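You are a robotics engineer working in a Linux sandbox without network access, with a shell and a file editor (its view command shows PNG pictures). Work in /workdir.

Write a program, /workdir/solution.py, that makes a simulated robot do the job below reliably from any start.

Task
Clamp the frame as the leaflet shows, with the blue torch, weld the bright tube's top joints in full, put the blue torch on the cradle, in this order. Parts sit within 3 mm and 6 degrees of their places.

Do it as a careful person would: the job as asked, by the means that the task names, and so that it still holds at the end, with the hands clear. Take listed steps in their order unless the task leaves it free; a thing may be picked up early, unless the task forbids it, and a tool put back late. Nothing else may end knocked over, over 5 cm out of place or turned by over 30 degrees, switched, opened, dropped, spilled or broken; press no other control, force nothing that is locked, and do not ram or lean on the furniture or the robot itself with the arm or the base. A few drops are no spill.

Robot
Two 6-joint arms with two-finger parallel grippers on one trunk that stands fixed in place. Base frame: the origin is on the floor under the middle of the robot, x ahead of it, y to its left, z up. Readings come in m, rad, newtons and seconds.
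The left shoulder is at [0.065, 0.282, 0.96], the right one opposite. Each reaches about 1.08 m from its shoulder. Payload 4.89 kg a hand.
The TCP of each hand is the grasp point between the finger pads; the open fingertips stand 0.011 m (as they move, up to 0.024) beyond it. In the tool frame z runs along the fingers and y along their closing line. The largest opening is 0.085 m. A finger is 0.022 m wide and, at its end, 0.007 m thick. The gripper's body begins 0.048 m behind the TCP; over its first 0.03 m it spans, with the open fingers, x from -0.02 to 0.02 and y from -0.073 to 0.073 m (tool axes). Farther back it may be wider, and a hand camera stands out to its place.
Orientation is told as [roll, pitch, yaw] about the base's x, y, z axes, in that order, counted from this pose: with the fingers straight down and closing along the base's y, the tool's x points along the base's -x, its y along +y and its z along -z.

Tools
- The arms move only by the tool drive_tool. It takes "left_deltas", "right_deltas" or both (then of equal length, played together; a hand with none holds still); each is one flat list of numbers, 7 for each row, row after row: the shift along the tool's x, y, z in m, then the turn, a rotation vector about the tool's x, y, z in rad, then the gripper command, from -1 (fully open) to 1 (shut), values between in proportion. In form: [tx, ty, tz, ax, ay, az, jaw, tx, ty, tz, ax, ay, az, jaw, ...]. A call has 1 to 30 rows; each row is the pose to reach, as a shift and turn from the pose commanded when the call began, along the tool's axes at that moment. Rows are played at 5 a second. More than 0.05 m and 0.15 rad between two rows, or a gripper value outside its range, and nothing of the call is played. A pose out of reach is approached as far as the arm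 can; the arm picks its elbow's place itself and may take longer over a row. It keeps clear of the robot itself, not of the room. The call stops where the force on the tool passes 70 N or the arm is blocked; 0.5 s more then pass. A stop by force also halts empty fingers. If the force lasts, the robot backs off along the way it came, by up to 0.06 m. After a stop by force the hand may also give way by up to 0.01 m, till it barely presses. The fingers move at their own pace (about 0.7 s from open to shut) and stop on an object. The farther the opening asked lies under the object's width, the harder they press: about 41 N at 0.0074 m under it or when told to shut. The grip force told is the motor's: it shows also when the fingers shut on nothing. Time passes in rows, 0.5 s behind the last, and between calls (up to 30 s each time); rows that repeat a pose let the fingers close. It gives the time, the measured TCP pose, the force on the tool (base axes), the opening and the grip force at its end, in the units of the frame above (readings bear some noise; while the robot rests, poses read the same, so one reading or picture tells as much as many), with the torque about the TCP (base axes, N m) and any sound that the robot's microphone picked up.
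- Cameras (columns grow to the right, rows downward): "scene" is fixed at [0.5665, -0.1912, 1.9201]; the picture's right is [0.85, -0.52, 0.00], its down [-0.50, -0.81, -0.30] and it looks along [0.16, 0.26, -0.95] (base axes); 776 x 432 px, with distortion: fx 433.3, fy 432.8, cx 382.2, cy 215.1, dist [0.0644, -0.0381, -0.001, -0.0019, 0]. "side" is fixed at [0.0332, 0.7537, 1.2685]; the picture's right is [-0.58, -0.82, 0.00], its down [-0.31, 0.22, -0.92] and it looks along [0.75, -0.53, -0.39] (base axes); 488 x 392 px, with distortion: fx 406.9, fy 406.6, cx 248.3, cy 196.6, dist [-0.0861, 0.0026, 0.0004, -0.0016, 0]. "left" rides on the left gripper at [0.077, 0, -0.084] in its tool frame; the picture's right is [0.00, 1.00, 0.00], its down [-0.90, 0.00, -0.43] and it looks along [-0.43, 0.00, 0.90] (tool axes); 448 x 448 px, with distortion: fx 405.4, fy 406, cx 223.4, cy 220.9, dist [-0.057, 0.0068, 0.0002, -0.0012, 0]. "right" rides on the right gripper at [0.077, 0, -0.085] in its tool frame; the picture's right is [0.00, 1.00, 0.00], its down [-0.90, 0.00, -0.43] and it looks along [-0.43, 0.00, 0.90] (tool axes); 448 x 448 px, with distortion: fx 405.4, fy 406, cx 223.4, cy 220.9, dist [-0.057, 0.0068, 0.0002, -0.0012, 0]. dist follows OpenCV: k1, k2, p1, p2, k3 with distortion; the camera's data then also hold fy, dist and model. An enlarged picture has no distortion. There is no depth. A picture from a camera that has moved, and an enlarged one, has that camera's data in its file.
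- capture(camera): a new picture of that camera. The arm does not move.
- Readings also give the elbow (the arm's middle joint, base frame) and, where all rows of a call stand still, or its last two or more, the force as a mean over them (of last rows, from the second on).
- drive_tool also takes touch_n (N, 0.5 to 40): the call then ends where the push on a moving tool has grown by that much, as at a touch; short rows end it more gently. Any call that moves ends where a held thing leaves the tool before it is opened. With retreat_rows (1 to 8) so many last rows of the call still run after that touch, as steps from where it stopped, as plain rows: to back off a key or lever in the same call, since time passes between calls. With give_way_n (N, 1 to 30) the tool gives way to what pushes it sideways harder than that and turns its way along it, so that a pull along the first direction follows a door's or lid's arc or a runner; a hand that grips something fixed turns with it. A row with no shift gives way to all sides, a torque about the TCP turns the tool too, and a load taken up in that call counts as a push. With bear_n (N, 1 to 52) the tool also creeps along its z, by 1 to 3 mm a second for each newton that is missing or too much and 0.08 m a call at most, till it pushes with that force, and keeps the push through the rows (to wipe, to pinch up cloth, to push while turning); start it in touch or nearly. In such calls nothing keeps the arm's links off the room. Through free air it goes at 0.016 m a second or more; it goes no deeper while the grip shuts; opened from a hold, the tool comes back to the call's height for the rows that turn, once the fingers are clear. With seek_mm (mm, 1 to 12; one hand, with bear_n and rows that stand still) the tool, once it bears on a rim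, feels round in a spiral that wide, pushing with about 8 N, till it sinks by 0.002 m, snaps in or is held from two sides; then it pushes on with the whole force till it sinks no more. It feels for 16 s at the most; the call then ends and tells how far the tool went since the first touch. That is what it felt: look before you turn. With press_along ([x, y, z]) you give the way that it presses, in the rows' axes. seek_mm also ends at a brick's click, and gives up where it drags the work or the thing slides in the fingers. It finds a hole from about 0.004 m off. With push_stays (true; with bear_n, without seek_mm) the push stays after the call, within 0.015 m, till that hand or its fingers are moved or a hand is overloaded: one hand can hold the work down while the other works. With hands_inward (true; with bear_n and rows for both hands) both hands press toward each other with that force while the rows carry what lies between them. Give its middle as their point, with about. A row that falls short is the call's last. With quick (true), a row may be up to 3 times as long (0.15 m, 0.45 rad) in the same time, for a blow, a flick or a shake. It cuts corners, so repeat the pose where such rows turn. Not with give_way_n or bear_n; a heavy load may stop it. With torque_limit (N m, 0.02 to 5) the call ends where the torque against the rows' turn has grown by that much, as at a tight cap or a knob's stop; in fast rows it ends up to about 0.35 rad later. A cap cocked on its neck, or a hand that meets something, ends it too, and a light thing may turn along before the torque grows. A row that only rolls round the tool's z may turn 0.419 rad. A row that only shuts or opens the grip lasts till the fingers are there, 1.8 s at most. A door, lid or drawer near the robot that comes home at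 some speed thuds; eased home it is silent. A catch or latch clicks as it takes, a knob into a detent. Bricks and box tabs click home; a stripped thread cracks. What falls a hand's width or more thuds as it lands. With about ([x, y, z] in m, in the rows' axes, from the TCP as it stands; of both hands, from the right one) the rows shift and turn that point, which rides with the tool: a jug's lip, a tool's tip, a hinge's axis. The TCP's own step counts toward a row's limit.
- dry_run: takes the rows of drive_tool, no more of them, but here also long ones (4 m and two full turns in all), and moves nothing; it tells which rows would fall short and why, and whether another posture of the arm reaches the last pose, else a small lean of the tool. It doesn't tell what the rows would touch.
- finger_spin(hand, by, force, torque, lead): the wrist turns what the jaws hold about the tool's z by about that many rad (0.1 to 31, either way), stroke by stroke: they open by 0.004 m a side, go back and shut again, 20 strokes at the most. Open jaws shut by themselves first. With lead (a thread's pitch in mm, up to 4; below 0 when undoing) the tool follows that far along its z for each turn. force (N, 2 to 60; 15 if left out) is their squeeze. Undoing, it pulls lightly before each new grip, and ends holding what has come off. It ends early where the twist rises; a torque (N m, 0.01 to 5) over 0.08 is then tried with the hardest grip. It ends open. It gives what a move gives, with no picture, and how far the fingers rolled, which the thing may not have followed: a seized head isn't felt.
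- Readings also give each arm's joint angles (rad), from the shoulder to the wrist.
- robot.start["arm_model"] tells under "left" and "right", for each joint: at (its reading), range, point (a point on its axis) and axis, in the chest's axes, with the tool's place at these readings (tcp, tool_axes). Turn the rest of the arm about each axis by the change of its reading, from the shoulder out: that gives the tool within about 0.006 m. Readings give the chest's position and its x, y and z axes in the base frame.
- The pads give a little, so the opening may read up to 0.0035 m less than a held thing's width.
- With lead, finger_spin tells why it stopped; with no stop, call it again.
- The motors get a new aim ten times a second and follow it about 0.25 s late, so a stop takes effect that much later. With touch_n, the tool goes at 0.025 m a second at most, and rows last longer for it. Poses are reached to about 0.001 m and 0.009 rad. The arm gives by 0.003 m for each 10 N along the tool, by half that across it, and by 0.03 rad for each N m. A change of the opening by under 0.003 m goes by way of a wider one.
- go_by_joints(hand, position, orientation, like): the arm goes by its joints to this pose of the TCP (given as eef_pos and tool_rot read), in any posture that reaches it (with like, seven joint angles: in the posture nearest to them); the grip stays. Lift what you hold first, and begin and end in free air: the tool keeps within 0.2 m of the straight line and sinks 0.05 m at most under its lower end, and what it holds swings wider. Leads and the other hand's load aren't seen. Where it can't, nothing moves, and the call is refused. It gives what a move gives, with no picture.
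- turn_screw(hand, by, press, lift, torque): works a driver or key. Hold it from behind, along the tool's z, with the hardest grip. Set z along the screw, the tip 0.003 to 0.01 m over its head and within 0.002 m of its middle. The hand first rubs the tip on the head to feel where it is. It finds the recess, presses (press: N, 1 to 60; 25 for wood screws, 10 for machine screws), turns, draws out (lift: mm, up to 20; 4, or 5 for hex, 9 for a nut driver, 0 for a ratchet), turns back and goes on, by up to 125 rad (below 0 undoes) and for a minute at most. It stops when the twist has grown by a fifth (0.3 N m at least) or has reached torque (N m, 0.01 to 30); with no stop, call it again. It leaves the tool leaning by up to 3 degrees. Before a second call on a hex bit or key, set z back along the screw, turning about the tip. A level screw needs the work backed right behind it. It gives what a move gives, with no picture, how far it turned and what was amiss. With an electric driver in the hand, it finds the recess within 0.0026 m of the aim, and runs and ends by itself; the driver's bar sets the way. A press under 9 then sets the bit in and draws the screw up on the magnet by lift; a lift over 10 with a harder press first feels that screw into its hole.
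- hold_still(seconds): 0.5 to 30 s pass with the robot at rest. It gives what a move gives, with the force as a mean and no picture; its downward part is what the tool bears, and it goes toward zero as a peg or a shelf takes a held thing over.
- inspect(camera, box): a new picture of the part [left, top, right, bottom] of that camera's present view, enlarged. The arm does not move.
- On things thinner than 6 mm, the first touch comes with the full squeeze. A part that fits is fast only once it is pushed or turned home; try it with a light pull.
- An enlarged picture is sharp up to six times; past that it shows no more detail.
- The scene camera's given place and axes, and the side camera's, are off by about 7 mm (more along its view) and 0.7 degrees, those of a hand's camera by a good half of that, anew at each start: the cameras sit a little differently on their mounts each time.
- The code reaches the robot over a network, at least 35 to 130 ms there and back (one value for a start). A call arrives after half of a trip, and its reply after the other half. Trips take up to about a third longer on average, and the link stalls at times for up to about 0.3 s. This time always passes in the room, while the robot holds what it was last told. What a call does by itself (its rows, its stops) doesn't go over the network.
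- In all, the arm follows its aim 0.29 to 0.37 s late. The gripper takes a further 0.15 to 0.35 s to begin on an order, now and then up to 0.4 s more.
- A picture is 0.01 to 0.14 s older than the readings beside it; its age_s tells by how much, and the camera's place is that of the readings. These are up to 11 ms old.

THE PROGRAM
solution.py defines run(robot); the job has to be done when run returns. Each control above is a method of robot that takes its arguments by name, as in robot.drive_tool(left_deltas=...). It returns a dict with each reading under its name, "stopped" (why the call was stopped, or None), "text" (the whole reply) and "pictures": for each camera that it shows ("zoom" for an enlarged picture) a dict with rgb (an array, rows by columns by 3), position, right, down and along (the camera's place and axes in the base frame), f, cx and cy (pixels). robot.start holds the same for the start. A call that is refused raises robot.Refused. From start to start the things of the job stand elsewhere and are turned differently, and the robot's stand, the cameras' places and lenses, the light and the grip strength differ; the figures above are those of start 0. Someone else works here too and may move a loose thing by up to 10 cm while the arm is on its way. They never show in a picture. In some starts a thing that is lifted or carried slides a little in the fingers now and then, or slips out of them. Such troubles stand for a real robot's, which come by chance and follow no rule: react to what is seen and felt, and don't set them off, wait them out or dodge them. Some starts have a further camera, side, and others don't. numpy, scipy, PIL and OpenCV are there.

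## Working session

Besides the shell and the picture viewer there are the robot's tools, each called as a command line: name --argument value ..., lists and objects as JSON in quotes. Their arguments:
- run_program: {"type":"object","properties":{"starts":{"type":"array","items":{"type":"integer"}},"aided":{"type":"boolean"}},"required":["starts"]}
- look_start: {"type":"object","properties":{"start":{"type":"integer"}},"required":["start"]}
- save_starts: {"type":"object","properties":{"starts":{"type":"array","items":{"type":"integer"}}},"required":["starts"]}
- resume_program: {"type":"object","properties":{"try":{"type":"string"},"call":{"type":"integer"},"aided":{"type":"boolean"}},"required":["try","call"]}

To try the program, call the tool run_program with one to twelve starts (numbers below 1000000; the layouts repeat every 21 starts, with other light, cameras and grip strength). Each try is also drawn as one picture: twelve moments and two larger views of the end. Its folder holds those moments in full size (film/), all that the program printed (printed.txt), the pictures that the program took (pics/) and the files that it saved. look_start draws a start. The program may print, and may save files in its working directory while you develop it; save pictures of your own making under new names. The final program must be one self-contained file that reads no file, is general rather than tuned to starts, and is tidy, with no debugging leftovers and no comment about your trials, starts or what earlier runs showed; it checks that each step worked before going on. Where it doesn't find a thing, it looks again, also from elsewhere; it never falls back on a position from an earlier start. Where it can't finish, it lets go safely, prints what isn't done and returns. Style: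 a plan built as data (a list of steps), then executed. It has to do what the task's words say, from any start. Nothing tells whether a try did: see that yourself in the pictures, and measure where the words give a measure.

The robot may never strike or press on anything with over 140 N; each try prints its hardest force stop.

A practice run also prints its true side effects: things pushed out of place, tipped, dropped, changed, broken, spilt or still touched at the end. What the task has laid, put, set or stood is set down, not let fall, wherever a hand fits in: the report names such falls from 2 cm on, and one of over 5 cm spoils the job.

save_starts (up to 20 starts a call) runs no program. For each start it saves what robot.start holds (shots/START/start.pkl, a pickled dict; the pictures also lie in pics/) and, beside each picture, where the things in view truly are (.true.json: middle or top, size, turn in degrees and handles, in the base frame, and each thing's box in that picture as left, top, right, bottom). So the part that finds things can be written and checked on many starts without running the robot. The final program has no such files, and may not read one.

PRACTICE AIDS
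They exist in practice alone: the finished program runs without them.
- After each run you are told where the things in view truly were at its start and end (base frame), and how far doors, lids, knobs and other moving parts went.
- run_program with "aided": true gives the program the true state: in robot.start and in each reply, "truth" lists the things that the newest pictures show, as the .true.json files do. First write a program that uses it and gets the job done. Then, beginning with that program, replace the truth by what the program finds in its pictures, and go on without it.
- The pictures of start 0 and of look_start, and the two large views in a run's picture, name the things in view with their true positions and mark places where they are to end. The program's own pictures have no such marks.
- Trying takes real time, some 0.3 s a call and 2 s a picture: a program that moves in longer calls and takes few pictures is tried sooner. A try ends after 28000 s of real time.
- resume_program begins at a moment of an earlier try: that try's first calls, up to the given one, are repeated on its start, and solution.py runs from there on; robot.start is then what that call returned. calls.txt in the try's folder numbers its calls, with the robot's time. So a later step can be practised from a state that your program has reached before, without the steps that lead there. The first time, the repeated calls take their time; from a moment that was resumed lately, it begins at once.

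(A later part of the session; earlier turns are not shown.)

```bash
cd /workdir; ls runs | tail -20; wc -l src/*.py; grep -v "off aim" runs/022_start1/trace.txt | cut -c1-220 | head -150
```

```text
012_start1
012_start2
012_start3
012_start4
012_start9
013_start9
014_start0
015_start0
016_start0
017_start0
018_start0
019_start0
020_start0
021_start0
022_start1
022_start2
022_start3
022_start4
022_start5
022_start6
   236 src/p1_geom.py
   160 src/p2_things.py
   453 src/p3_plan.py
   437 src/p4_vision.py
   107 src/p5_robot.py
    75 src/p6_move.py
   207 src/p7_survey.py
   196 src/p8_fit.py
    47 src/p8a_clamp.py
   188 src/p8b_weld.py
    46 src/p99_plan.py
  2152 total
== 0 find the fixture   call 0 view 0 t 0 real 0
leaflet 1.0 [239. 292. -32.   0.   0. -12.]
cradle scene 0.73 [  77.75 -374.22   59.      0.      0.     92.69] [  79.88 -370.15   59.02   -0.04    0.08   89.82]
calibration 9 0.1 [844.82  50.08 771.99   0.     0.     0.02] {'left': array([ 1.23,  4.58,  7.54, -0.11, -0.26,  0.21]), 'right': array([ 2.19, -0.86, -2.37, -0.06,  0.03,  0.3 ]), 'scene': array([ 0.66,  2.51, -7.96, -
cradle scene 0.72 [  75.89 -374.33   59.      0.      0.     94.33] [  79.65 -369.92   59.02   -0.03    0.11   89.88]
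== 1 seat the far left nest   call 29 view 16 t 67 real 109
   unmoved torch 0.9 523 [-0.26  0.12  0.22  0.13  0.65 -0.22]
   nest [-132.09  -81.31  -11.  ] 0.83 0.78 1.24
   nest [-101.98 -364.28  -11.  ] 0.81 0.84 1.14
   nest [-205.84   33.08  -11.  ] 0.8 0.75 1.11
   nest [-150.15  346.15  -11.  ] 0.73 0.83 0.82
   tube [-107.45  239.67  -19.5 ] 0.84 0.79 385
   beam [ 82.84 278.32 -19.5 ] 0.85 0.92 519
   beam [ 59.91 473.62 -19.5 ] 0.77 0.89 519
   examine nest 0.91 1234 [ 0.38  0.76  1.12  1.27 -7.24  0.92] [-207.93   35.61  -19.73]
  transfer left final 1.4 36.2 52.2 [ -0.51   0.    29.89 179.32   0.    15.69]
   unmoved nest 0.97 591 [-0.2   0.09 -0.15 -0.11  0.03 -0.06]
  grip 36.0 [-0.3  0.4 -0.5] [0.04, 0.01, 0.0] [-0.05  0.77  0.02  0.13 -0.01  0.1 ]
  load 2 0.83 858 [ 0.06 -0.27  0.02 -0.3   0.06 -0.44] [0.06 0.05 0.08 0.26 0.24 0.15]
  above [ 0.3  -0.03  0.16] [ 1.17 -0.04 16.71] [ 0.4  0.  -2.4]
  lowered True [0.13 0.03 0.19] [0.27 0.06 0.21] [ 0.1 -0.3  0.2] [-0.02, -0.01, 0.01]
  check 0.84 981 [-0.   -0.05 -0.2  -0.24  0.09 -0.35]
== 2 seat the far right nest   call 56 view 26 t 150 real 271
   unmoved torch 0.9 523 [-0.27  0.12  0.22  0.14  0.64 -0.22]
   unmoved nest 0.79 653 [ 0.02 -0.14  0.03 -0.82 -0.18  0.18]
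   unmoved nest 0.84 653 [ 0.06  0.04 -0.12  0.1  -0.06 -0.03]
   unmoved nest 0.82 614 [ 0.06 -0.05 -0.1  -0.43 -0.23  0.29]
   unmoved tube 0.81 385 [-0.01 -0.01 -0.01 -0.99  0.33 -0.02]
   unmoved beam 0.93 519 [ 0.02 -0.01 -0.02  0.51 -0.4   0.02]
   unmoved beam 0.88 519 [-0.02 -0.02 -0.06  0.02 -0.36  0.11]
   examine nest 0.88 1238 [-0.24 -0.12  0.19 -0.26  0.24 -0.54] [-101.68 -360.96  -21.34]
  transfer right final 1.9 36.2 52.2 [ -0.51   0.    29.89 179.32   0.    15.69]
   unmoved nest 0.96 591 [-0.   -0.03  0.06 -0.06  0.36  0.05]
  grip 36.0 [ 0.   0.1 -0.2] [-0.01, 0.04, -0.02] [ 0.65  0.49 -0.86 -0.03 -0.13 -0.14]
  load 2 0.76 873 [-0.52  0.73  0.76  0.07 -0.5  -0.07] [0.06 0.05 0.07 0.25 0.22 0.16]
  above [0.06 0.02 0.15] [ 0.08 -1.14 15.58] [-0.5  0.1 -1.7]
  lowered True [0.06 0.02 0.15] [ 0.08 -0.44 -0.42] [ 0.5 -0.3 -0.2] [0.01, 0.03, -0.01]
  check 0.8 1007 [0.03 0.44 0.22 0.09 0.1  0.01]
== 3 seat the near left nest   call 85 view 36 t 219 real 385
   unmoved torch 0.89 523 [-0.28  0.13  0.21  0.15  0.64 -0.22]
   unmoved nest 0.79 653 [ 0.02 -0.16  0.03 -0.85 -0.2   0.15]
   unmoved nest 0.82 614 [ 0.07  0.02 -0.08 -0.61 -0.24  0.33]
   unmoved tube 0.81 385 [ 0.   -0.01 -0.01 -0.99  0.32 -0.01]
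   unmoved beam 0.93 519 [ 0.02 -0.01 -0.02  0.51 -0.41  0.02]
   unmoved beam 0.88 519 [-0.02 -0.02 -0.06  0.02 -0.35  0.11]
   examine nest 0.91 1195 [-0.45 -0.25  0.55  0.06  1.42 -1.08] [-146.56  345.9   -20.93]
  transfer left final 0.5 36.2 52.2 [   6.51    0.     29.89 -179.32   -0.     15.69]
   unmoved nest 0.89 578 [-0.2  -0.03 -0.1  -0.12  0.47 -0.05]
  grip 36.2 [ 0.7 -0.4  0.3] [-0.01, 0.0, 0.01] [-0.86 -0.58 -0.1  -0.06 -0.04 -0.12]
  load 2 0.85 809 [0.5  0.31 0.36 0.67 0.1  0.03] [0.07 0.04 0.08 0.25 0.22 0.15]
  above [ 0.14  0.19 -0.03] [-0.02 -0.24 16.78] [ 0.2 -0.9 -1.6]
  lowered True [-0.03  0.07 -0.06] [ 0.08 -0.04  0.18] [0.  1.  0.5] [-0.02, -0.05, -0.03]
  check 0.9 987 [-0.    0.23 -0.24  0.12  0.23 -0.05]
== 4 seat the near right nest   call 113 view 46 t 281 real 487
   unmoved torch 0.89 523 [-0.28  0.12  0.21  0.14  0.66 -0.23]
   unmoved nest 0.79 653 [ 0.02 -0.12  0.03 -0.72 -0.1   0.26]
   unmoved tube 0.81 385 [-0.02 -0.01 -0.02 -0.99  0.31 -0.01]
   unmoved beam 0.93 519 [ 0.02 -0.01 -0.02  0.51 -0.4   0.02]
   unmoved beam 0.88 519 [-0.02 -0.02 -0.06  0.01 -0.36  0.11]
   examine nest 0.83 1261 [ 0.07 -0.2  -0.12 -1.01  0.43 -0.2 ] [-133.46  -78.1   -20.94]
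  transfer right final 3.3 5.0 15.0 [ -0.   -15.6   33.89 180.     0.     0.  ]
   unmoved nest 0.84 600 [-0.32 -0.11 -0.3   0.07  0.43 -0.1 ]
  grip 4.8 [-0.5  0.   0. ] [0.0, 0.01, 0.02] [ 0.47 -0.48 -0.64 -0.22  0.26 -0.04]
  load 2 0.83 754 [-0.39 -0.   -0.   -0.5  -0.2  -0.02] [0.1  0.06 0.07 0.21 0.22 0.19]
  above [0.21 0.21 0.23] [-0.06  0.54 15.72] [-0.4 -0.4 -1.3]
  lowered True [-0.13 -0.08 -0.29] [ 0.44  0.44 -0.08] [-0.1  0.2  0.7] [0.03, 0.05, 0.02]
  check 0.87 1009 [-0.06  0.22 -0.2  -0.01 -0.09 -0.01]
== 5 lay the right beam in its nests   call 141 view 56 t 348 real 599
   unmoved torch 0.89 523 [-0.26  0.12  0.21  0.15  0.64 -0.21]
   unmoved tube 0.81 385 [-0.04 -0.01 -0.01 -0.99  0.29 -0.01]
   unmoved beam 0.93 519 [ 0.02 -0.01 -0.02  0.52 -0.39  0.02]
   unmoved beam 0.88 519 [-0.01 -0.02 -0.06  0.03 -0.34  0.1 ]
   examine beam 0.82 906 [ 0.14  0.12 -0.07  0.   -0.03 -0.08] [ 82.67 278.25 -19.57]
  transfer left final 2.7 25.0 41.0 [ -17.29    0.     26.72 -179.32   -0.     15.69]
   unmoved beam 0.97 328 [-0.91  0.05  0.01 -0.07 -0.25 -0.05]
  grip 24.8 [-0.5  0.6  2.4] [0.06, 0.24, 0.06] [-0.05  0.72  1.04  0.22 -0.06 -0.04]
  load 2 0.72 619 [-0.16 -0.5  -1.9  -0.45  0.06 -0.19] [0.11 0.1  0.13 0.64 0.12 0.16]
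  above [-0.09 -0.14  0.04] [-0.22  0.02 17.9 ] [-0.2  0.3 -2.5]
  lowered True [-0.09 -0.02  0.15] [0.48 0.82 0.6 ] [-0.2  0.6 -2.6] [0.01, -0.01, 0.04]
  check 0.82 590 [ -0.02  -0.28  -0.68  -0.15   0.15 179.81]
== 6 lay the left beam in its nests   call 170 view 66 t 412 real 705
   unmoved torch 0.9 523 [-0.26  0.13  0.22  0.15  0.64 -0.21]
   unmoved tube 0.81 385 [-0.02 -0.02 -0.02 -0.98  0.3  -0.01]
   unmoved beam 0.88 519 [-0.03 -0.02 -0.06  0.03 -0.36  0.1 ]
   examine beam 0.81 981 [-0.29  0.26  0.06 -0.   -0.01 -0.04] [ 59.92 473.23 -19.44]
  transfer left final 1.4 25.0 41.0 [-12.     0.    24.13 180.     0.     0.  ]
   unmoved beam 0.97 348 [-0.62 -0.04 -0.01 -0.03 -0.32 -0.01]
  grip 0.0 [0.5 0.  0. ] [0.0, 0.0, 0.0] [-0.49 -0.68 -1.23 -0.29  0.16  0.06]
lay the left beam in its nests: the fingers did not close well on the beam
   unmoved torch 0.9 523 [-0.26  0.12  0.22  0.14  0.66 -0.22]
   unmoved tube 0.81 385 [-0.03 -0.02 -0.02 -0.99  0.3  -0.01]
   beam [ 81.84 522.46 -19.5 ] 0.77 0.93 473
   examine beam 0.88 819 [-0.23  0.27  0.06  0.    0.   -0.05] [ 81.82 522.1  -19.45]
  transfer left final 1.5 25.0 41.0 [ 12.     0.    24.13   0.   180.     0.  ]
   unmoved beam 1.0 323 [-0.06 -0.04  0.11 -0.   -0.04 -0.03]
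  grip 24.6 [-0.7 -0.2  0.5] [-0.12, -0.11, -0.03] [ 0.11  0.5  -0.93  0.23  0.17 -0.03]
  load 2 0.82 679 [-0.31 -0.18  0.87 -0.1  -0.24 -0.11] [0.11 0.1  0.12 0.64 0.1  0.09]
  above [-0.01 -0.07 -0.09] [-0.59 -0.77 18.61] [-0.1 -0.5 -2. ]
  lowered True [-0.01 -0.07 -0.09] [1.11 0.63 0.41] [-0.1  0.  -2.2] [-0.04, -0.08, 0.04]
  check 0.85 664 [ 0.05  0.04 -0.34  0.    0.21  0.07]
== 7 lay the bright tube in its saddles   call 215 view 82 t 508 real 866
   unmoved torch 0.89 523 [-0.26  0.12  0.2   0.14  0.62 -0.21]
   unmoved tube 0.8 385 [-0.05 -0.02 -0.01 -0.98  0.29 -0.  ]
   examine tube 0.78 668 [-0.1  -1.74  0.05  0.01  0.01 -0.13] [-105.92  240.5   -19.45]
  transfer left final 0.4 25.0 41.0 [   3.15    0.     17.85 -179.32   -0.     15.69]
   unmoved tube 0.96 367 [ 0.18 -0.23  0.46  0.03  0.06 -0.  ]
  grip 24.7 [-0.3 -0.3  1. ] [0.08, 0.03, 0.03] [ 0.03  0.06 -0.12 -0.02 -0.02 -0.07]
  load 2 0.75 578 [ 0.5   0.24 -0.11 -0.17  0.52  0.03] [0.13 0.07 0.2  0.49 0.23 0.12]
  above [ 0.03 -0.06  0.24] [ 0.02  0.27 27.27] [ 0.   0.8 -2.1]
  lowered True [-0.48 -0.06  0.24] [ 0.42 -0.93 10.87] [-0.1  0.7  1.2] [-0.05, 0.02, 0.0]
  load 2 0.87 597 [  4.08  -0.33  -0.37   0.27 -12.3    0.08] [0.1  0.08 0.18 0.55 0.17 0.07]
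lay the bright tube in its saddles: the tube cannot be put in its place as it is held
  above [0.31 0.11 0.16] [ 0.29  0.4  32.17] [ 0.1 -0.5 -1.6]
  lowered True [0.31 0.11 0.16] [0.29 0.2  8.57] [0.9 0.3 0.2] [-0.02, 0.03, -0.03]
   unmoved torch 0.9 523 [-0.26  0.12  0.2   0.14  0.61 -0.21]
   unmoved tube 0.6 385 [ 0.38 -0.16 -0.06 -1.6  -0.06  1.23]
   examine tube 0.8 676 [ 0.17  0.45 -0.    0.01  0.    0.36] [ 50.09 359.84 -18.93]
  transfer left final 0.4 25.0 41.0 [   3.15    0.     17.85 -179.32   -0.     15.69]
   unmoved tube 0.87 367 [-0.02 -0.25 -0.03  0.44  0.06 -0.4 ]
  grip 25.2 [0.8 0.3 1.3] [0.0, 0.02, 0.02] [-1.1  -0.22 -1.42  0.01 -0.07 -0.09]
  load 2 0.74 588 [0.83 0.04 1.69 0.31 0.4  0.25] [0.14 0.07 0.21 0.48 0.25 0.11]
  above [ 0.09  0.09 -0.07] [-0.37  0.37 27.35] [-0.2  0.6 -1.6]
  lowered True [ 0.26 -0.02 -0.05] [ 0.53 -0.03  0.35] [-0.6  0.   1.6] [0.09, 0.0, 0.01]
  check 0.7 623 [-1.17 -0.06  1.14  0.03  0.47  0.13]
== 8 check the frame   call 280 view 102 t 654 real 1119
   unmoved beam 0.86 361 [ 0.45  0.75 -0.09  0.17  0.21 -0.16]
   unmoved beam 0.91 373 [ 0.72  0.66  0.02  0.27  0.22 -0.21]
   unmoved tube 0.64 291 [ 0.07 -0.34  0.06  0.68  0.44  0.22]
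== 9 shut the right clamp   call 286 view 105 t 667 real 1139
   lever -1 scene 698.56 0.18 62.0
  lever grip right [   0.    0.  102. -180.    0.    0.] 19.7 [-0.2 -0.1  3.7]
   [drive_tool t=685.5] heard: click
  swung [-10.2 -29.5 -10.3] 1
   lever -1 scene 517.8 0.29 3.0
== 10 shut the left clamp   call 296 view 107 t 695 real 1181
   lever 1 scene 673.98 0.18 61.5
  lever grip left [  0.   0. 102.   0. 180.   0.] 19.7 [ 3.2 -1.7 -0.1]
   [drive_tool t=714.8] heard: click
  swung [ 2.7 12.   2.3] 2
   lever 1 scene 249.61 3.79 1.5
== 11 take the torch   call 306 view 109 t 723 real 1221
   unmoved torch 0.89 523 [-0.26  0.12  0.21  0.15  0.63 -0.21]
   examine torch 0.76 919 [-0.05 -0.76 -0.4  -1.24  0.06  0.48] [  80.41 -369.97   58.62]
  torch transfer right 1.23 [-27.35   0.     8.75 169.14   0.    61.56] [ 0.  0.  0. -0. -0.  0.]
  grip 33.9 [ 3.5 -1.   0.7] [-0.03, 0.02, -0.09] [ 0.15 -1.8   2.46  0.01 -0.49  0.27]
== 12 weld the left joint   call 320 view 115 t 754 real 1276
  load 2 0.84 579 [-0.81  0.5  -1.61 -0.09  0.83 -0.08] [0.1  0.28 0.16 0.18 0.08 0.32]
  nozzle 2 0.69 [-0.59  0.38 -0.12  0.23  0.2  -0.16]
  slid 0 130 1503 1545
  start [-15.71  -2.71  11.64] -14.88 [ 0.    0.    0.    5.24 -6.82 74.87] [-0.9  1.3  2.4]
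```

```bash
cd /workdir; cat src/p8b_weld.py src/p99_plan.py
```

```text
# ------------------------------------------------------------------------------------------ welding

TRAVEL_STEP, RUN_ON = 1.2, 1.7      # the nozzle's way in a row of 0.2 s, and how far the arc goes past a bare stretch
CLEAR, TOUCHING, PRESSED = 25.0, -3.0, -15.0        # heights of the fingertips' aim over the trigger
CLICK_DELAY = 0.4       # in rows, from the fingertips' touch to the click
GIVE = 5.3      # by how much the torch yields to a finger that clicks it


class Welder(Clamper):
    """Works the torch: one hand holds it and the other clicks its trigger."""

    def __init__(self, robot):
        super().__init__(robot)
        self.begun = set()      # the joints on which an arc has been struck

    def holder(self):
        return next((hand for hand in HANDS if self.loads[hand]), None)

    def burning(self):
        return self.arms.clicks % 2 == 1

    def loose_torch(self):
        self.survey()
        torch = next((part for part in self.cell.loose if part.kind is TORCH), None)
        if torch is None:
            raise Setback("the torch is not in sight")
        self.examine(torch)
        return torch

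    def take_torch(self):
        """Lift the torch off its cradle; from here on each click switches it."""
        if not self.holder():
            torch = self.loose_torch()
            self.arms.clicks = 0
            if apart(torch.pose, self.cell.cradle)[0] < 6:
                self.cell.cradle = torch.pose
            self.lift_torch(torch)

    def lift_torch(self, torch):
        transfer = self.cell.torch_transfer(torch)
        if transfer is None:
            raise Setback("no hand can take the torch")
        trace("  torch transfer", transfer.hand, transfer.cost, untwist(transfer.grasp), untwist(inv(transfer.lying) @ transfer.source))
        self.pick(torch, transfer)

    def held_torch(self):
        """The hand that holds the torch, switched off; a torch that lies loose is taken up first."""
        if not self.holder():
            self.lift_torch(self.loose_torch())
        hand = self.holder()
        if self.burning():
            self.switch_off(hand, self.take_aim(hand, -1)[1])
        return hand

    def weld(self, side):
        """Weld a joint, and then whatever stretch of it the pictures show to be bare."""
        hand = self.held_torch()
        for _ in range(4):
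            bare, brown = self.see_joint(hand, side) if side in self.begun else ([(-JOINT_HALF, JOINT_HALF)], False)
            if brown and not bare:
                print("Not done: a sound weld; part of this bead is dull brown, which no further pass mends")
            if not bare:
                return
            self.lay_bead(hand, side, bare[0][0] - RUN_ON, bare[0][1] + RUN_ON)
        raise Setback("the joint is not covered")

    def take_aim(self, hand, side):
        """Hold the torch over a joint, measure its nozzle and bring the other hand over the trigger.

        Tells the nozzle's stance, the pressing hand's pose on the torch and how the torch looks from its own hand.
        """
        cell, other, load = self.cell, OTHER[hand], self.loads[hand]
        for measured in (False, True):
            _, stance, press = cell.weld_way(hand, load.pose, side)
            if stance is None:
                self.hang_up(hand)
                raise Setback("the joint is out of reach as the torch is held")
            self.park(other)
            torch = cell.torch_over(side, stance, -JOINT_HALF, AIMING_HEIGHT)
            self.travel(hand, torch @ inv(load.pose))
            if not measured:
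                look = self.measure_nozzle(hand)
        self.arms.grip(other, 0)
        self.travel(other, torch @ shift(z=CLEAR) @ press)
        return stance, press, look

    def measure_nozzle(self, hand):
        other, load = OTHER[hand], self.loads[hand]
        look = self.view(hand)
        self.measure_load(hand, True)
        tool = self.arms.tool(hand)
        nozzle = apply(tool @ load.pose, NOZZLE_CORNERS)
        views = [self.view(other, nozzle, 12)]
        if self.vantage(other, nozzle, (190, 240, 300), views):
            views.append(self.view(other, nozzle, 12))
        found = fit([look, *views], TORCH.shape, tool @ load.pose, self.blockers(), (1.5, 0.7, 1.5, 0.5, 0.7, 0.5), tool, (2, 1.5, 1, 0.8))
        trace("  nozzle", len(views), round(found.support, 2), untwist(inv(tool @ load.pose @ NOZZLE) @ found.pose @ NOZZLE))
        if found.support < 0.5:
            raise Setback("the nozzle is not seen clearly")
        load.pose = inv(tool) @ found.pose
        return look

    def has_slid(self, hand, look):
        """Whether the trigger has moved in the picture of the hand that holds the torch."""
        view = self.view(hand)
        around = view.cover(self.arms.tool(hand) @ self.loads[hand].pose @ grown(TORCH.boxes[1:2], 5)) > 0
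        around &= view.cover(grown(self.limb(OTHER[hand])[:6], 3)) == 0
        before, now = ((tint(blur(one.image, 1.0), RED) > VIVID) & around for one in (look, view))
        moved = ndimage.binary_erosion(before ^ now, iterations=2).sum()
        trace("  slid", moved, (before ^ now).sum(), before.sum(), now.sum())
        return moved > 40

    def both_rows(self, hand, press, torches, fingers):
        """Rows for the two hands from the torch's poses and the fingertips' heights over its trigger."""
        torches = [torch @ shift(z=GIVE * (finger <= PRESSED)) for torch, finger in zip(torches, fingers)]
        return {hand: [torch @ inv(self.loads[hand].pose) for torch in torches],
                OTHER[hand]: [torch @ shift(z=finger) @ press for torch, finger in zip(torches, fingers)]}

    def lay_bead(self, hand, side, start, end):
        """Click the torch on, travel from start to end along a joint, click it off and lift it, all in one call."""
        cell, arms = self.cell, self.arms
        stance, press, look = self.take_aim(hand, side)
        count = max(round((end - start) / TRAVEL_STEP), 5)
        places = (start + end) / 2 + (np.arange(count + 7) - count / 2 - CLICK_DELAY) * TRAVEL_STEP
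        heights = STANDOFF + np.r_[np.zeros(count + 4), 8, 20, AIMING_HEIGHT - STANDOFF]
        torches = [cell.torch_over(side, stance, *place) for place in zip(places, heights)]
        click = [TOUCHING, PRESSED, PRESSED, TOUCHING]
        descent = straight(cell.torch_over(side, stance, -JOINT_HALF, AIMING_HEIGHT), torches[0], 6)
        arms.drive(self.both_rows(hand, press, descent + torches[:1] * 2, [CLEAR] * (len(descent) + 2)))
        if self.has_slid(hand, look):
            arms.drive(self.both_rows(hand, press, descent[::-1], [CLEAR] * len(descent)))
            raise Setback("the torch has slid in the fingers")
        arms.drive(self.both_rows(hand, press, torches[:1] * 6, np.linspace(CLEAR, TOUCHING, 6)))
        trace("  start", apply(inv(cell.bench @ joint_frame(side)) @ arms.tool(hand) @ self.loads[hand].pose, NOZZLE[:3, 3]), places[0], untwist(stance), arms.force(OTHER[hand]))
        self.begun.add(side)
        arms.drive(self.both_rows(hand, press, torches[1:], (click + [2] * (count - 4) + click + [4, 14, CLEAR])[1:]))
        trace("  passed", arms.clicks, self.has_slid(hand, look))
        self.switch_off(hand, press)

    def switch_off(self, hand, press):
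        for depth in (PRESSED, PRESSED - 4, PRESSED - 8):
            if self.burning():
                torch = self.arms.aims[hand] @ self.loads[hand].pose
                self.arms.drive(self.both_rows(hand, press, [torch] * 7, [10, TOUCHING, depth, depth, TOUCHING, 10, CLEAR]))
        if self.burning():
            raise Setback("the torch does not click off")

    def see_joint(self, hand, side):
        """Draw the torch back, and judge the bead on a joint through the other hand's camera."""
        other, joint = OTHER[hand], self.cell.bench @ joint_frame(side)
        self.park(other)
        back = -unit((self.arms.aims[hand] @ self.loads[hand].pose)[:3, 0] * (1, 1, 0))
        any(self.try_travel(hand, shift(*80 * back + rise * UP) @ self.arms.aims[hand]) for rise in (20, 60, 100))
        points, views = apply(joint, list(itertools.product((-14, 14), (-5, 5), (0.5,)))), []
        while len(views) < 3 and self.vantage(other, points, (200, 250, 300), views):
            views.append(self.view(other, points, 14))
            if views[-1].shows(points, self.limb(hand)).all():
                trace("  bead", side, judge_bead(views[-1], joint), views[-1].number)
                return judge_bead(views[-1], joint)
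        raise Setback("no camera gets to see the joint")

    def hang_up(self, hand):
        """Lay the torch on its cradle and let go of it."""
        cell, load = self.cell, self.loads[hand]
        self.park(OTHER[hand])
        for target, _ in cell.stances(load, cell.cradle, False) + sorted(cell.stances(load, cell.cradle, True), key=lambda option: option[1]):
            if self.hover(hand, target):
                return self.put(hand, target, True)
        raise Setback("the cradle is out of reach as the torch is held")

    def put_torch_back(self):
        for _ in range(3):
            if self.holder() or self.burning():
                self.hang_up(self.held_torch())
            torch = self.loose_torch()
            trace("  torch on cradle", untwist(inv(self.cell.cradle) @ torch.pose))
            if np.all(np.less(apart(torch.pose, self.cell.cradle), (4, 6))):
                self.park(*HANDS)
                return
            self.lift_torch(torch)
        raise Setback("the torch does not get to its place")

    def let_go(self):
        if self.holder():
            self.hang_up(self.held_torch())
        self.park(*HANDS)


# -------------------------------------------------------------------------------------------- plan

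LOADING = [
    ("seat the far left nest", Fitter.seat, NEST, shift(75, 75)),
    ("seat the far right nest", Fitter.seat, NEST, shift(75, -75)),
    ("seat the near left nest", Fitter.seat, NEST, shift(-75, 75) @ turn("z", 180)),
    ("seat the near right nest", Fitter.seat, NEST, shift(-75, -75) @ turn("z", 180)),
    ("lay the right beam in its nests", Fitter.seat, BEAM, shift(0, -75, 18.5)),
    ("lay the left beam in its nests", Fitter.seat, BEAM, shift(0, 75, 18.5)),
    ("lay the bright tube in its saddles", Fitter.seat, TUBE, shift(TUBE_X, 0, 18.5) @ turn("z", 90)),
]
PLAN = [
    ("find the fixture", Surveyor.find_fixture),
    *LOADING,
    ("check the frame", Fitter.check_frame, [step[2:] for step in LOADING]),
    ("shut the right clamp", Clamper.clamp, -1),
    ("shut the left clamp", Clamper.clamp, 1),
    ("take the torch", Welder.take_torch),
    ("weld the left joint", Welder.weld, 1),
    ("weld the right joint", Welder.weld, -1),
    ("lay the torch on its cradle", Welder.put_torch_back),
]
ATTEMPTS = 6


def carry_out(job, title, action, *arguments):
    """Try a step till it works; tells whether it did."""
    for _ in range(ATTEMPTS):
        try:
            job.free_hands()
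            action(job, *arguments)
            return True
        except (Setback, job.arms.robot.Refused) as setback:
            print(f"{title}: {setback}")
    return False


def run(robot):
    job = Welder(robot)
    for number, step in enumerate(PLAN):
        if not carry_out(job, *step):
            carry_out(job, "let go", Welder.let_go)
            print("Not done: " + "; ".join(title for title, *_ in PLAN[number:]))
            return
```

```bash
cd /workdir; cat src/p8_fit.py src/p8a_clamp.py src/p6_move.py src/p5_robot.py
```

```text
# ------------------------------------------------------------------------------- loading the fixture

IN_THE_PADS = (4, 0.5, 4, 0.7, 6, 0.7)      # the slack of a held part, in the tool's axes


class Fitter(Surveyor):
    """Takes the loose parts and seats them."""

    def seat(self, kind, place):
        """Bring a part to its place, by way of the table where no one grasp does it."""
        cell, goal = self.cell, self.cell.bench @ place
        for _ in range(5):
            if any(np.allclose(part.pose, goal) for part in cell.fitted):
                return
            self.survey()
            parts = sorted((part for part in cell.loose if part.kind is kind), key=lambda part: cell.effort(part, goal))
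            if not parts:
                raise Setback(f"no loose {kind.name} is in sight")
            for part in parts:
                self.examine(part)
                if self.accept(part, goal):
                    return
                transfer = cell.next_transfer(part, part.pose, goal)
                if transfer:
                    break
            else:
                self.push_free(parts, goal)
                continue
            trace("  transfer", transfer.hand, "final" if transfer.final else "stage", round(transfer.cost, 1), transfer.width, transfer.opening, untwist(transfer.grasp))
            self.pick(part, transfer)
            part = self.put(transfer.hand, transfer.target, transfer.final)
            if transfer.final and self.check(part, goal):
                return
        raise Setback(f"the {kind.name} does not get to its place")

    def check_frame(self, seats):
        """Look at the fitted bars once more, and seat again any that has been pushed from its place."""
        self.park(*HANDS)
        for part in [part for part in self.cell.fitted if part.kind is not NEST]:
            if self.has_moved(part, self.view("scene", part.corners(), 25)):
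                self.cell.fitted.remove(part)
                self.cell.loose.append(Part(part.kind, part.pose, 2.0))
        for kind, place in seats:
            self.seat(kind, place)

    def accept(self, part, goal):
        """Count a part as fitted if it sits in its place."""
        if not any(np.all(np.less(apart(part.pose @ symmetry, goal), (2.2, 4))) for symmetry in part.kind.symmetries):
            return False
        self.cell.loose.remove(part)
        self.cell.fitted.append(Part(part.kind, goal))
        return True

    def check(self, part, goal):
        views = [self.view(hand, part.corners(), 20) for hand in HANDS if norm(self.arms.aims[hand][:3, 3] - part.centre) < 450]
        found = fit(views, part.kind.shape, goal, self.blockers(part), (1.5, 1.5, 1.5, 0.2, 1, 1), goal)
        trace("  check", round(found.support, 2), round(found.length), untwist(inv(part.pose) @ found.pose))
        part.pose = found.pose
        return found.support > 0.45 and self.accept(part, goal)

    def push_free(self, parts, goal):
        for part in parts:
            shove = self.cell.shove(part, goal)
            if shove:
                hand, way_in, end = shove
                self.approach(hand, 0, way_in, part)
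                self.cell.loose.remove(part)
                blocked = self.arms.glide(hand, [end], 5, touch_n=20)
                self.arms.glide(hand, [shift(*6 * unit(way_in[-1][:3, 3] - end[:3, 3])) @ self.arms.aims[hand]])
                self.cell.loose.append(Part(part.kind, shift(*(end - way_in[-1])[:3, 3]) @ part.pose, 3.0))
                if blocked:
                    raise Setback(f"the {part.kind.name} does not slide")
                return
        raise Setback(f"no hand can take a {parts[0].kind.name}")

    def approach(self, hand, opening, way_in, part=None):
        """Go in gently; where it is for a loose part, after a last look that this is still there."""
        self.park(OTHER[hand])
        self.arms.grip(hand, opening)
        self.travel(hand, way_in[0])
        if part and self.has_moved(part, self.view(hand, part.corners(), 15)):
            self.cell.loose.remove(part)
            raise Setback(f"the {part.kind.name} has moved")
        if self.arms.glide(hand, way_in[1:], 5, touch_n=8):
            self.arms.glide(hand, way_in[:1], 8)
            raise Setback("the hand met something on its way in")

    def pick(self, part, transfer):
        hand, arms = transfer.hand, self.arms
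        way_in, way_out = self.cell.pick_ways(part, transfer)
        self.approach(hand, transfer.opening, [*way_in, transfer.source @ transfer.grasp], part)
        arms.grip(hand, 0)
        trace("  grip", arms.opening(hand), arms.force(hand), arms.readings[hand + "_wrist_torque"], untwist(inv(transfer.source @ transfer.grasp) @ arms.tool(hand)))
        self.cell.loose.remove(part)
        if not -3.5 < arms.opening(hand) - transfer.width < 2:
            arms.grip(hand, transfer.opening)
            arms.glide(hand, way_in[::-1])
            raise Setback(f"the fingers did not close well on the {part.kind.name}")
        self.loads[hand] = Part(part.kind, inv(transfer.grasp))
        if arms.glide(hand, way_out[:1], 4, touch_n=25):
            raise Setback(f"the {part.kind.name} does not come up")
        arms.glide(hand, way_out[1:])

    def measure_load(self, hand, helped):
        """See how a part sits in the fingers, with the other hand's camera too if it is to be helped."""
        load = self.loads[hand]
        for _ in range(2):
            held = Part(load.kind, self.arms.tool(hand) @ load.pose)
            views = [self.view(hand, held.corners(), 15)]
            if helped and self.vantage(OTHER[hand], held.corners(), load.kind.ranges, views):
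                views.append(self.view(OTHER[hand], held.corners(), 35))
            tool = self.arms.tool(hand)
            found = max((method(views, load.kind.shape, held.pose, self.blockers(), IN_THE_PADS, tool) for method in (fit, search)),
                        key=lambda found: found.support)
            trace("  load", len(views), round(found.support, 2), round(found.length), untwist(inv(tool) @ found.pose @ inv(load.pose)), found.spread)
            if found.support > 0.5:
                load.pose = inv(tool) @ found.pose
                return
        raise Setback(f"the {load.kind.name} is not seen in the fingers")

    def hover(self, hand, target):
        """Hold the load over a target; tells whether that can be done as it sits in the fingers."""
        tool = target @ inv(self.loads[hand].pose)
        way = self.cell.place_way(hand, tool, self.riding(hand), self.obstacles(hand), 0.0)
        if way is None:
            return False
        if np.any(np.greater(apart(self.arms.aims[hand], way[-1]), (14, 12))):
            if not self.try_travel(hand, way[0]):
                return False
            way = way[1:]
        if way:
            self.arms.glide(hand, way[-1:] if len(way) > 2 else way)
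        return True

    def put(self, hand, target, precisely):
        """Set the load down at the target and let go of it."""
        arms, load = self.arms, self.loads[hand]
        for _ in range(3):
            if not self.hover(hand, target):
                break
            self.measure_load(hand, precisely)
            if not self.hover(hand, target):
                break
            tool = target @ inv(load.pose)
            if self.lower(hand, tool, load.kind.entry) < (1.5 if precisely else 5):
                return self.release(hand)
            arms.glide(hand, [shift(z=HOVER) @ tool])
        raise Setback(f"the {load.kind.name} cannot be put in its place as it is held")

    def lower(self, hand, tool, entry):
        """Go down till the load bears, and tell how far short of the tool pose that is."""
        arms = self.arms
        arms.glide(hand, [shift(z=entry) @ tool], 6)
        trace("  above", untwist(arms.tool(hand) @ inv(tool))[3:], arms.tool(hand)[:3, 3] - tool[:3, 3], arms.force(hand))
        touched = arms.glide(hand, [shift(z=-6) @ tool], 3, touch_n=9)
        trace("  lowered", touched, untwist(arms.tool(hand) @ inv(tool))[3:], arms.tool(hand)[:3, 3] - tool[:3, 3], arms.force(hand), arms.readings[hand + "_wrist_torque"])
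        if not touched:
            arms.glide(hand, [arms.tool(hand)])
        return arms.tool(hand)[2, 3] - tool[2, 3]

    def release(self, hand):
        arms, load = self.arms, self.loads[hand]
        part = Part(load.kind, arms.tool(hand) @ load.pose, 0.5)
        self.loads[hand] = None
        self.cell.loose.append(part)
        arms.grip(hand, arms.opening(hand) + RELEASE_PLAY)
        arms.glide(hand, [shift(z=HOVER) @ arms.aims[hand]], 8)
        return part

    def put_aside(self, hand):
        """Set the load down at a free place that suits the way it is held."""
        cell, load = self.cell, self.loads[hand]
        self.park(OTHER[hand])
        for rest in load.kind.rests:
            places, room = cell.resting_places(load, rest)
            places = np.concatenate([places @ symmetry for symmetry in load.kind.symmetries])
            tools = places @ inv(load.pose)
            costs = (cell.ease(hand, tools) - np.tile(room, len(load.kind.symmetries)) / 25
                     + norm(tools[:, :3, 3] - self.arms.aims[hand][:3, 3], axis=1) / 300
                     + np.abs(cell.posture(hand, tools).roll) / 200)
            for index in np.argsort(costs)[:60:5]:
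                if np.isfinite(costs[index]) and self.hover(hand, places[index]):
                    self.lower(hand, shift(z=-8) @ tools[index], HOVER)
                    self.release(hand)
                    return
        raise Setback(f"no place to put the {load.kind.name} down")

    def free_hands(self):
        """Forget a load that has slipped out, and put down one that an earlier attempt left in a hand; keep the torch."""
        for hand, load in self.loads.items():
            if load and self.arms.opening(hand) < 2:
                self.loads[hand] = None
            elif load and load.kind is not TORCH:
                self.put_aside(hand)


# ------------------------------------------------------------------------------------------- clamps

class Clamper(Fitter):
    """Shuts the toggle clamps."""

    def see_lever(self, side):
        """Measure how far a lever leans by the middle of its red handle, from overhead or else from close by."""
        cell, leans = self.cell, np.arange(LEVER_SHUT - 8, LEVER_OPEN + 8, 0.5)
        swing = np.array([apply(cell.bench @ lever_pose(side, lean), LEVER_HANDLE) for lean in leans])
        self.park(*HANDS)
        for camera in ("scene", *HANDS):
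            if camera == "scene" or self.vantage(camera, swing[::10], (300, 360)):
                view = self.view(camera, swing, 45)
                scale = view.pixel_size(swing.mean(0))
                for pixels in patches(view.image, RED)[:3]:
                    misses = norm(view.project(swing) - pixels.mean(0), axis=1) * scale
                    trace("   lever", side, camera, len(pixels) * scale ** 2, misses.min(), leans[misses.argmin()])
                    if len(pixels) * scale ** 2 > 120 and misses.min() < 7:
                        cell.levers[side] = leans[misses.argmin()]
                        return cell.levers[side]
        raise Setback("the lever is not in sight")

    def clamp(self, side):
        """Take a lever by its handle and swing it over till it is seen to stay upright."""
        cell, arms = self.cell, self.arms
        for _ in range(3):
            lean = self.see_lever(side)
            if lean < LEVER_SHUT + 4:
                cell.levers[side] = LEVER_SHUT
                return
            way = cell.lever_way(side)
            if way is None:
                raise Setback("no hand can swing the lever")
            hand, grasp, way_in = way
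            self.approach(hand, LEVER_OPENING, way_in)
            arms.grip(hand, 0)
            trace("  lever grip", hand, untwist(grasp), arms.opening(hand), arms.force(hand))
            try:
                swing = [cell.bench @ lever_pose(side, passing) @ grasp for passing in np.linspace(lean, LEVER_SHUT - 2.5, 28)]
                arms.drive({hand: swing[1:] + swing[-1:] * 2}, touch_n=40)
                trace("  swung", arms.force(hand), arms.clicks)
            finally:
                cell.levers[side] = -untwist(inv(cell.bench @ lever_pose(side, 0)) @ arms.tool(hand) @ inv(grasp))[3]
                arms.grip(hand, LEVER_OPENING)
        raise Setback("the clamp does not stay shut")


# ------------------------------------------------------------------------------- moving and looking

class Mover:
    """Moves the hands through the cell, clear of all that is known to be in it, and points their cameras."""

    def __init__(self, robot):
        self.arms = Arms(robot)
        self.cameras = Cameras(robot, self.arms)
        self.cell = Cell({hand: self.arms.shoulder(hand) for hand in HANDS})
        self.loads = dict.fromkeys(HANDS)

    def riding(self, hand):
        """The boxes of a hand and of its load, in the tool frame."""
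        boxes, load = hand_boxes(np.clip(self.arms.opening(hand), 0, FULL_OPENING)), self.loads[hand]
        return boxes if load is None else np.concatenate([boxes, load.boxes()])

    def limb(self, hand):
        tool = self.arms.tool(hand)
        return np.concatenate([tool @ self.riding(hand), self.cell.posture(hand, tool).boxes()])

    def obstacles(self, hand, but=None):
        return np.concatenate([self.cell.obstacles(but), grown(self.limb(OTHER[hand]), 4)])

    def try_travel(self, hand, goal):
        """Go to a tool pose by a free way, if there is one."""
        cell, start, load = self.cell, self.arms.aims[hand], self.loads[hand]
        boxes, obstacles = self.riding(hand), self.obstacles(hand)
        way_out, way_in = ([end, *(cell.way_out(hand, end, boxes, obstacles, or_stay=True) or [])] for end in (start, goal))
        way = cell.route(hand, way_out[-1], way_in[-1], boxes, obstacles, load and load.pose)
        if way is None:
            return False
        self.arms.glide(hand, way_out[1:])
        track = []
        for a, b in zip(way, way[1:]):
            roomy = cell.room(hand, cell.leg(hand, a, b, 20), boxes, obstacles, -5).min() > 11
            leg = cell.leg(hand, a, b, 22 if not roomy else 32 if load else 44)
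            track += [*leg, leg[-1], leg[-1]]
        self.arms.drive({hand: track[:-1]})
        self.arms.glide(hand, way_in[-2::-1] if way_in[1:] else [], 10)
        return True

    def travel(self, hand, goal):
        if not self.try_travel(hand, goal):
            raise Setback(f"no free way for the {hand} hand")

    def parking(self, hand):
        return frame(self.cell.shoulders[hand] + (340, SIDE[hand] * 130, 90), -UP, (-1, 0, 0))

    def park(self, *hands):
        """Take hands out of the way of the work and of the camera overhead."""
        away = [hand for hand in hands if apart(self.arms.aims[hand], self.parking(hand))[0] > 10]
        for hand in [hand for hand in away if not self.try_travel(hand, self.parking(hand))]:
            self.travel(hand, self.parking(hand))

    def view(self, camera, points=None, margin=0.0):
        tools = {hand: self.arms.tool(hand) for hand in HANDS}
        body = [np.concatenate([tool @ hand_boxes(self.arms.opening(hand)), self.cell.posture(hand, tool).boxes()])
                for hand, tool in tools.items()]
        return self.cameras.view(camera, np.concatenate(body), points, margin)

    def vantage(self, hand, points, distances, earlier=(), but=None, roll=None):
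        """Bring a hand's camera to where it sees the points from another side than the earlier views did."""
        mount, target, start = self.cameras.mounts[hand], points.mean(0), self.arms.aims[hand]
        blockers = np.concatenate([self.cell.obstacles(but), self.limb(OTHER[hand])])
        blockers = blockers[~inside(points, blockers).any(1)]
        tools, costs = self.cell.viewpoints(hand, mount, points, distances, self.riding(hand), self.obstacles(hand), blockers)
        for view in earlier:
            cosines = unit((tools @ mount)[:, :3, 3] - target) @ unit(view.eye - target)
            costs += np.maximum(45 - np.degrees(np.arccos(cosines.clip(-1, 1))), 0) / 7
        rolls = self.cell.posture(hand, tools).roll
        costs += norm(tools[:, :3, 3] - start[:3, 3], axis=1) / 500
        costs += np.abs(rolls - self.cell.posture(hand, start).roll) / 200 if roll is None else np.abs(rolls - roll) / 20
        return any(self.try_travel(hand, tool) for tool in tools[np.argsort(costs)[:6]])


# ------------------------------------------------------------------------------------------- robot

ROWS = 30      # the most that a call takes


class Arms:
    """The robot's arms, in mm and degrees.

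    Rows count from the pose last commanded. A free tool hangs a little off that pose, and this sag is made up for;
    so a hand's aim, where the tool is meant to be, is the commanded pose with the sag.
    """

    def __init__(self, robot):
        self.robot, self.readings = robot, robot.start
        self.aims = {hand: self.tool(hand) for hand in HANDS}
        self.sags = {hand: np.eye(4) for hand in HANDS}
        self.asked = {hand: FULL_OPENING for hand in HANDS}
        self.clicks = 0

    def tool(self, hand):
        pose = shift(*1000 * np.array(self.readings[hand + "_eef_pos"]))
        pose[:3, :3] = Rotation.from_euler("xyz", self.readings[hand + "_tool_rot"]).as_matrix() * (-1, 1, -1)
        return pose

    def shoulder(self, hand):
        return 1000 * np.add(self.readings["chest position"], self.robot.start["arm_model"][hand]["point"][0])

    def force(self, hand):
        return np.array(self.readings[hand + "_ft_force"])

    def opening(self, hand):
        return 1000 * self.readings[hand + "_opening"]

    def drive(self, tracks, **options):
        """Play a pose for each row and hand. Tells whether a touch ended it; any other stop is a setback."""
        while any(tracks.values()):
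            count = min(self._rows_for_a_call(hand, track) for hand, track in tracks.items())
            rows = {hand + "_deltas": [float(value) for pose in track[:count] for value in self._row(hand, pose)]
                    for hand, track in tracks.items()}
            self.readings = self.robot.drive_tool(**rows, **options)
            self.clicks += (self.readings.get("heard") or "").count("click")
            stop = self.readings["stopped"] or ("out of reach" in self.readings["text"] and "out of reach")
            for hand, track in tracks.items():
                self._follow(hand, None if stop else track[count - 1])
            if stop and "as much as was asked" in stop:
                return True
            if stop:
                raise Setback(stop)
            tracks = {hand: track[count:] for hand, track in tracks.items()}
        return False

    def _rows_for_a_call(self, hand, track):
        """Rows give their turn from the call's start, so a call stays under half a turn."""
        return len(list(itertools.takewhile(lambda pose: apart(self.aims[hand], pose)[1] < 165, track[:ROWS])))

    def _row(self, hand, pose):
        six = untwist(self.sags[hand] @ inv(self.aims[hand]) @ pose @ inv(self.sags[hand]))
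        return *six[:3] / 1000, *np.radians(six[3:]), 1 - 2 * self.asked[hand] / FULL_OPENING

    def _follow(self, hand, aim):
        """Note a hand's new aim; after a stop there is none, and the commanded pose is the measured one."""
        if aim is None:
            self.aims[hand], self.sags[hand] = self.tool(hand), np.eye(4)
            return
        free = norm(self.force(hand)[:2]) < 2.5 and self.force(hand)[2] < 2
        trace(*(("   off aim", hand, untwist(inv(aim) @ self.tool(hand)), untwist(self.sags[hand]), self.force(hand), self.readings["t"]) if apart(aim, self.tool(hand))[0] > OFF_AIM else ()))
        more = twist(0.7 * free * untwist(inv(aim) @ self.tool(hand)))
        self.aims[hand], self.sags[hand] = aim @ more, self.sags[hand] @ more

    def glide(self, hand, stops, step=15.0, **options):
        """Go through poses in straight lines, pausing at each."""
        legs = [straight(a, b, step, step / 3) for a, b in zip([self.aims[hand], *stops], stops)]
        return self.drive({hand: [pose for leg in legs for pose in leg + leg[-1:]]}, **options)

    def grip(self, hand, opening):
        self.asked[hand] = float(np.clip(opening, 0, FULL_OPENING))
        self.drive({hand: [self.aims[hand]] * 3})


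class Cameras:
    """The hands' cameras and the one overhead, with their mounts as far as they are calibrated."""

    def __init__(self, robot, arms):
        self.robot, self.arms = robot, arms
        self.lenses = {name: robot.start["pictures"][name] for name in (*HANDS, "scene")}
        given = {name: frame(1000 * np.array(lens["position"]), lens["along"], lens["right"])
                 for name, lens in self.lenses.items()}
        self.mounts = {name: inv(self.carrier(name)) @ pose for name, pose in given.items()}

    def carrier(self, name):
        return self.arms.tool(name) if name in HANDS else np.eye(4)

    def view(self, name, body, points=None, margin=0.0):
        """A new picture, enlarged so that it just holds the points with a margin round them."""
        lens, pose = self.lenses[name], self.carrier(name) @ self.mounts[name]
        size = np.array(np.shape(lens["rgb"])[1::-1])
        middle, half = size / 2, size / 2
        if points is not None:
            local = apply(inv(pose), points)
            depths = np.maximum(local[:, 2:], 20)
            pixels = lens["f"] * local[:, :2] / depths + (lens["cx"], lens["cy"])
            half = size * np.clip(((np.ptp(pixels, axis=0) / 2 + margin * lens["f"] / depths.mean()) / size).max(), 1 / 12, 0.5)
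            middle = np.clip((pixels.min(0) + pixels.max(0)) / 2, half, size - half)
        window = np.r_[middle - half, middle + half].round().astype(int).tolist()
        return View(self.robot.inspect(camera=name, box=window)["pictures"]["zoom"], pose, body)
```

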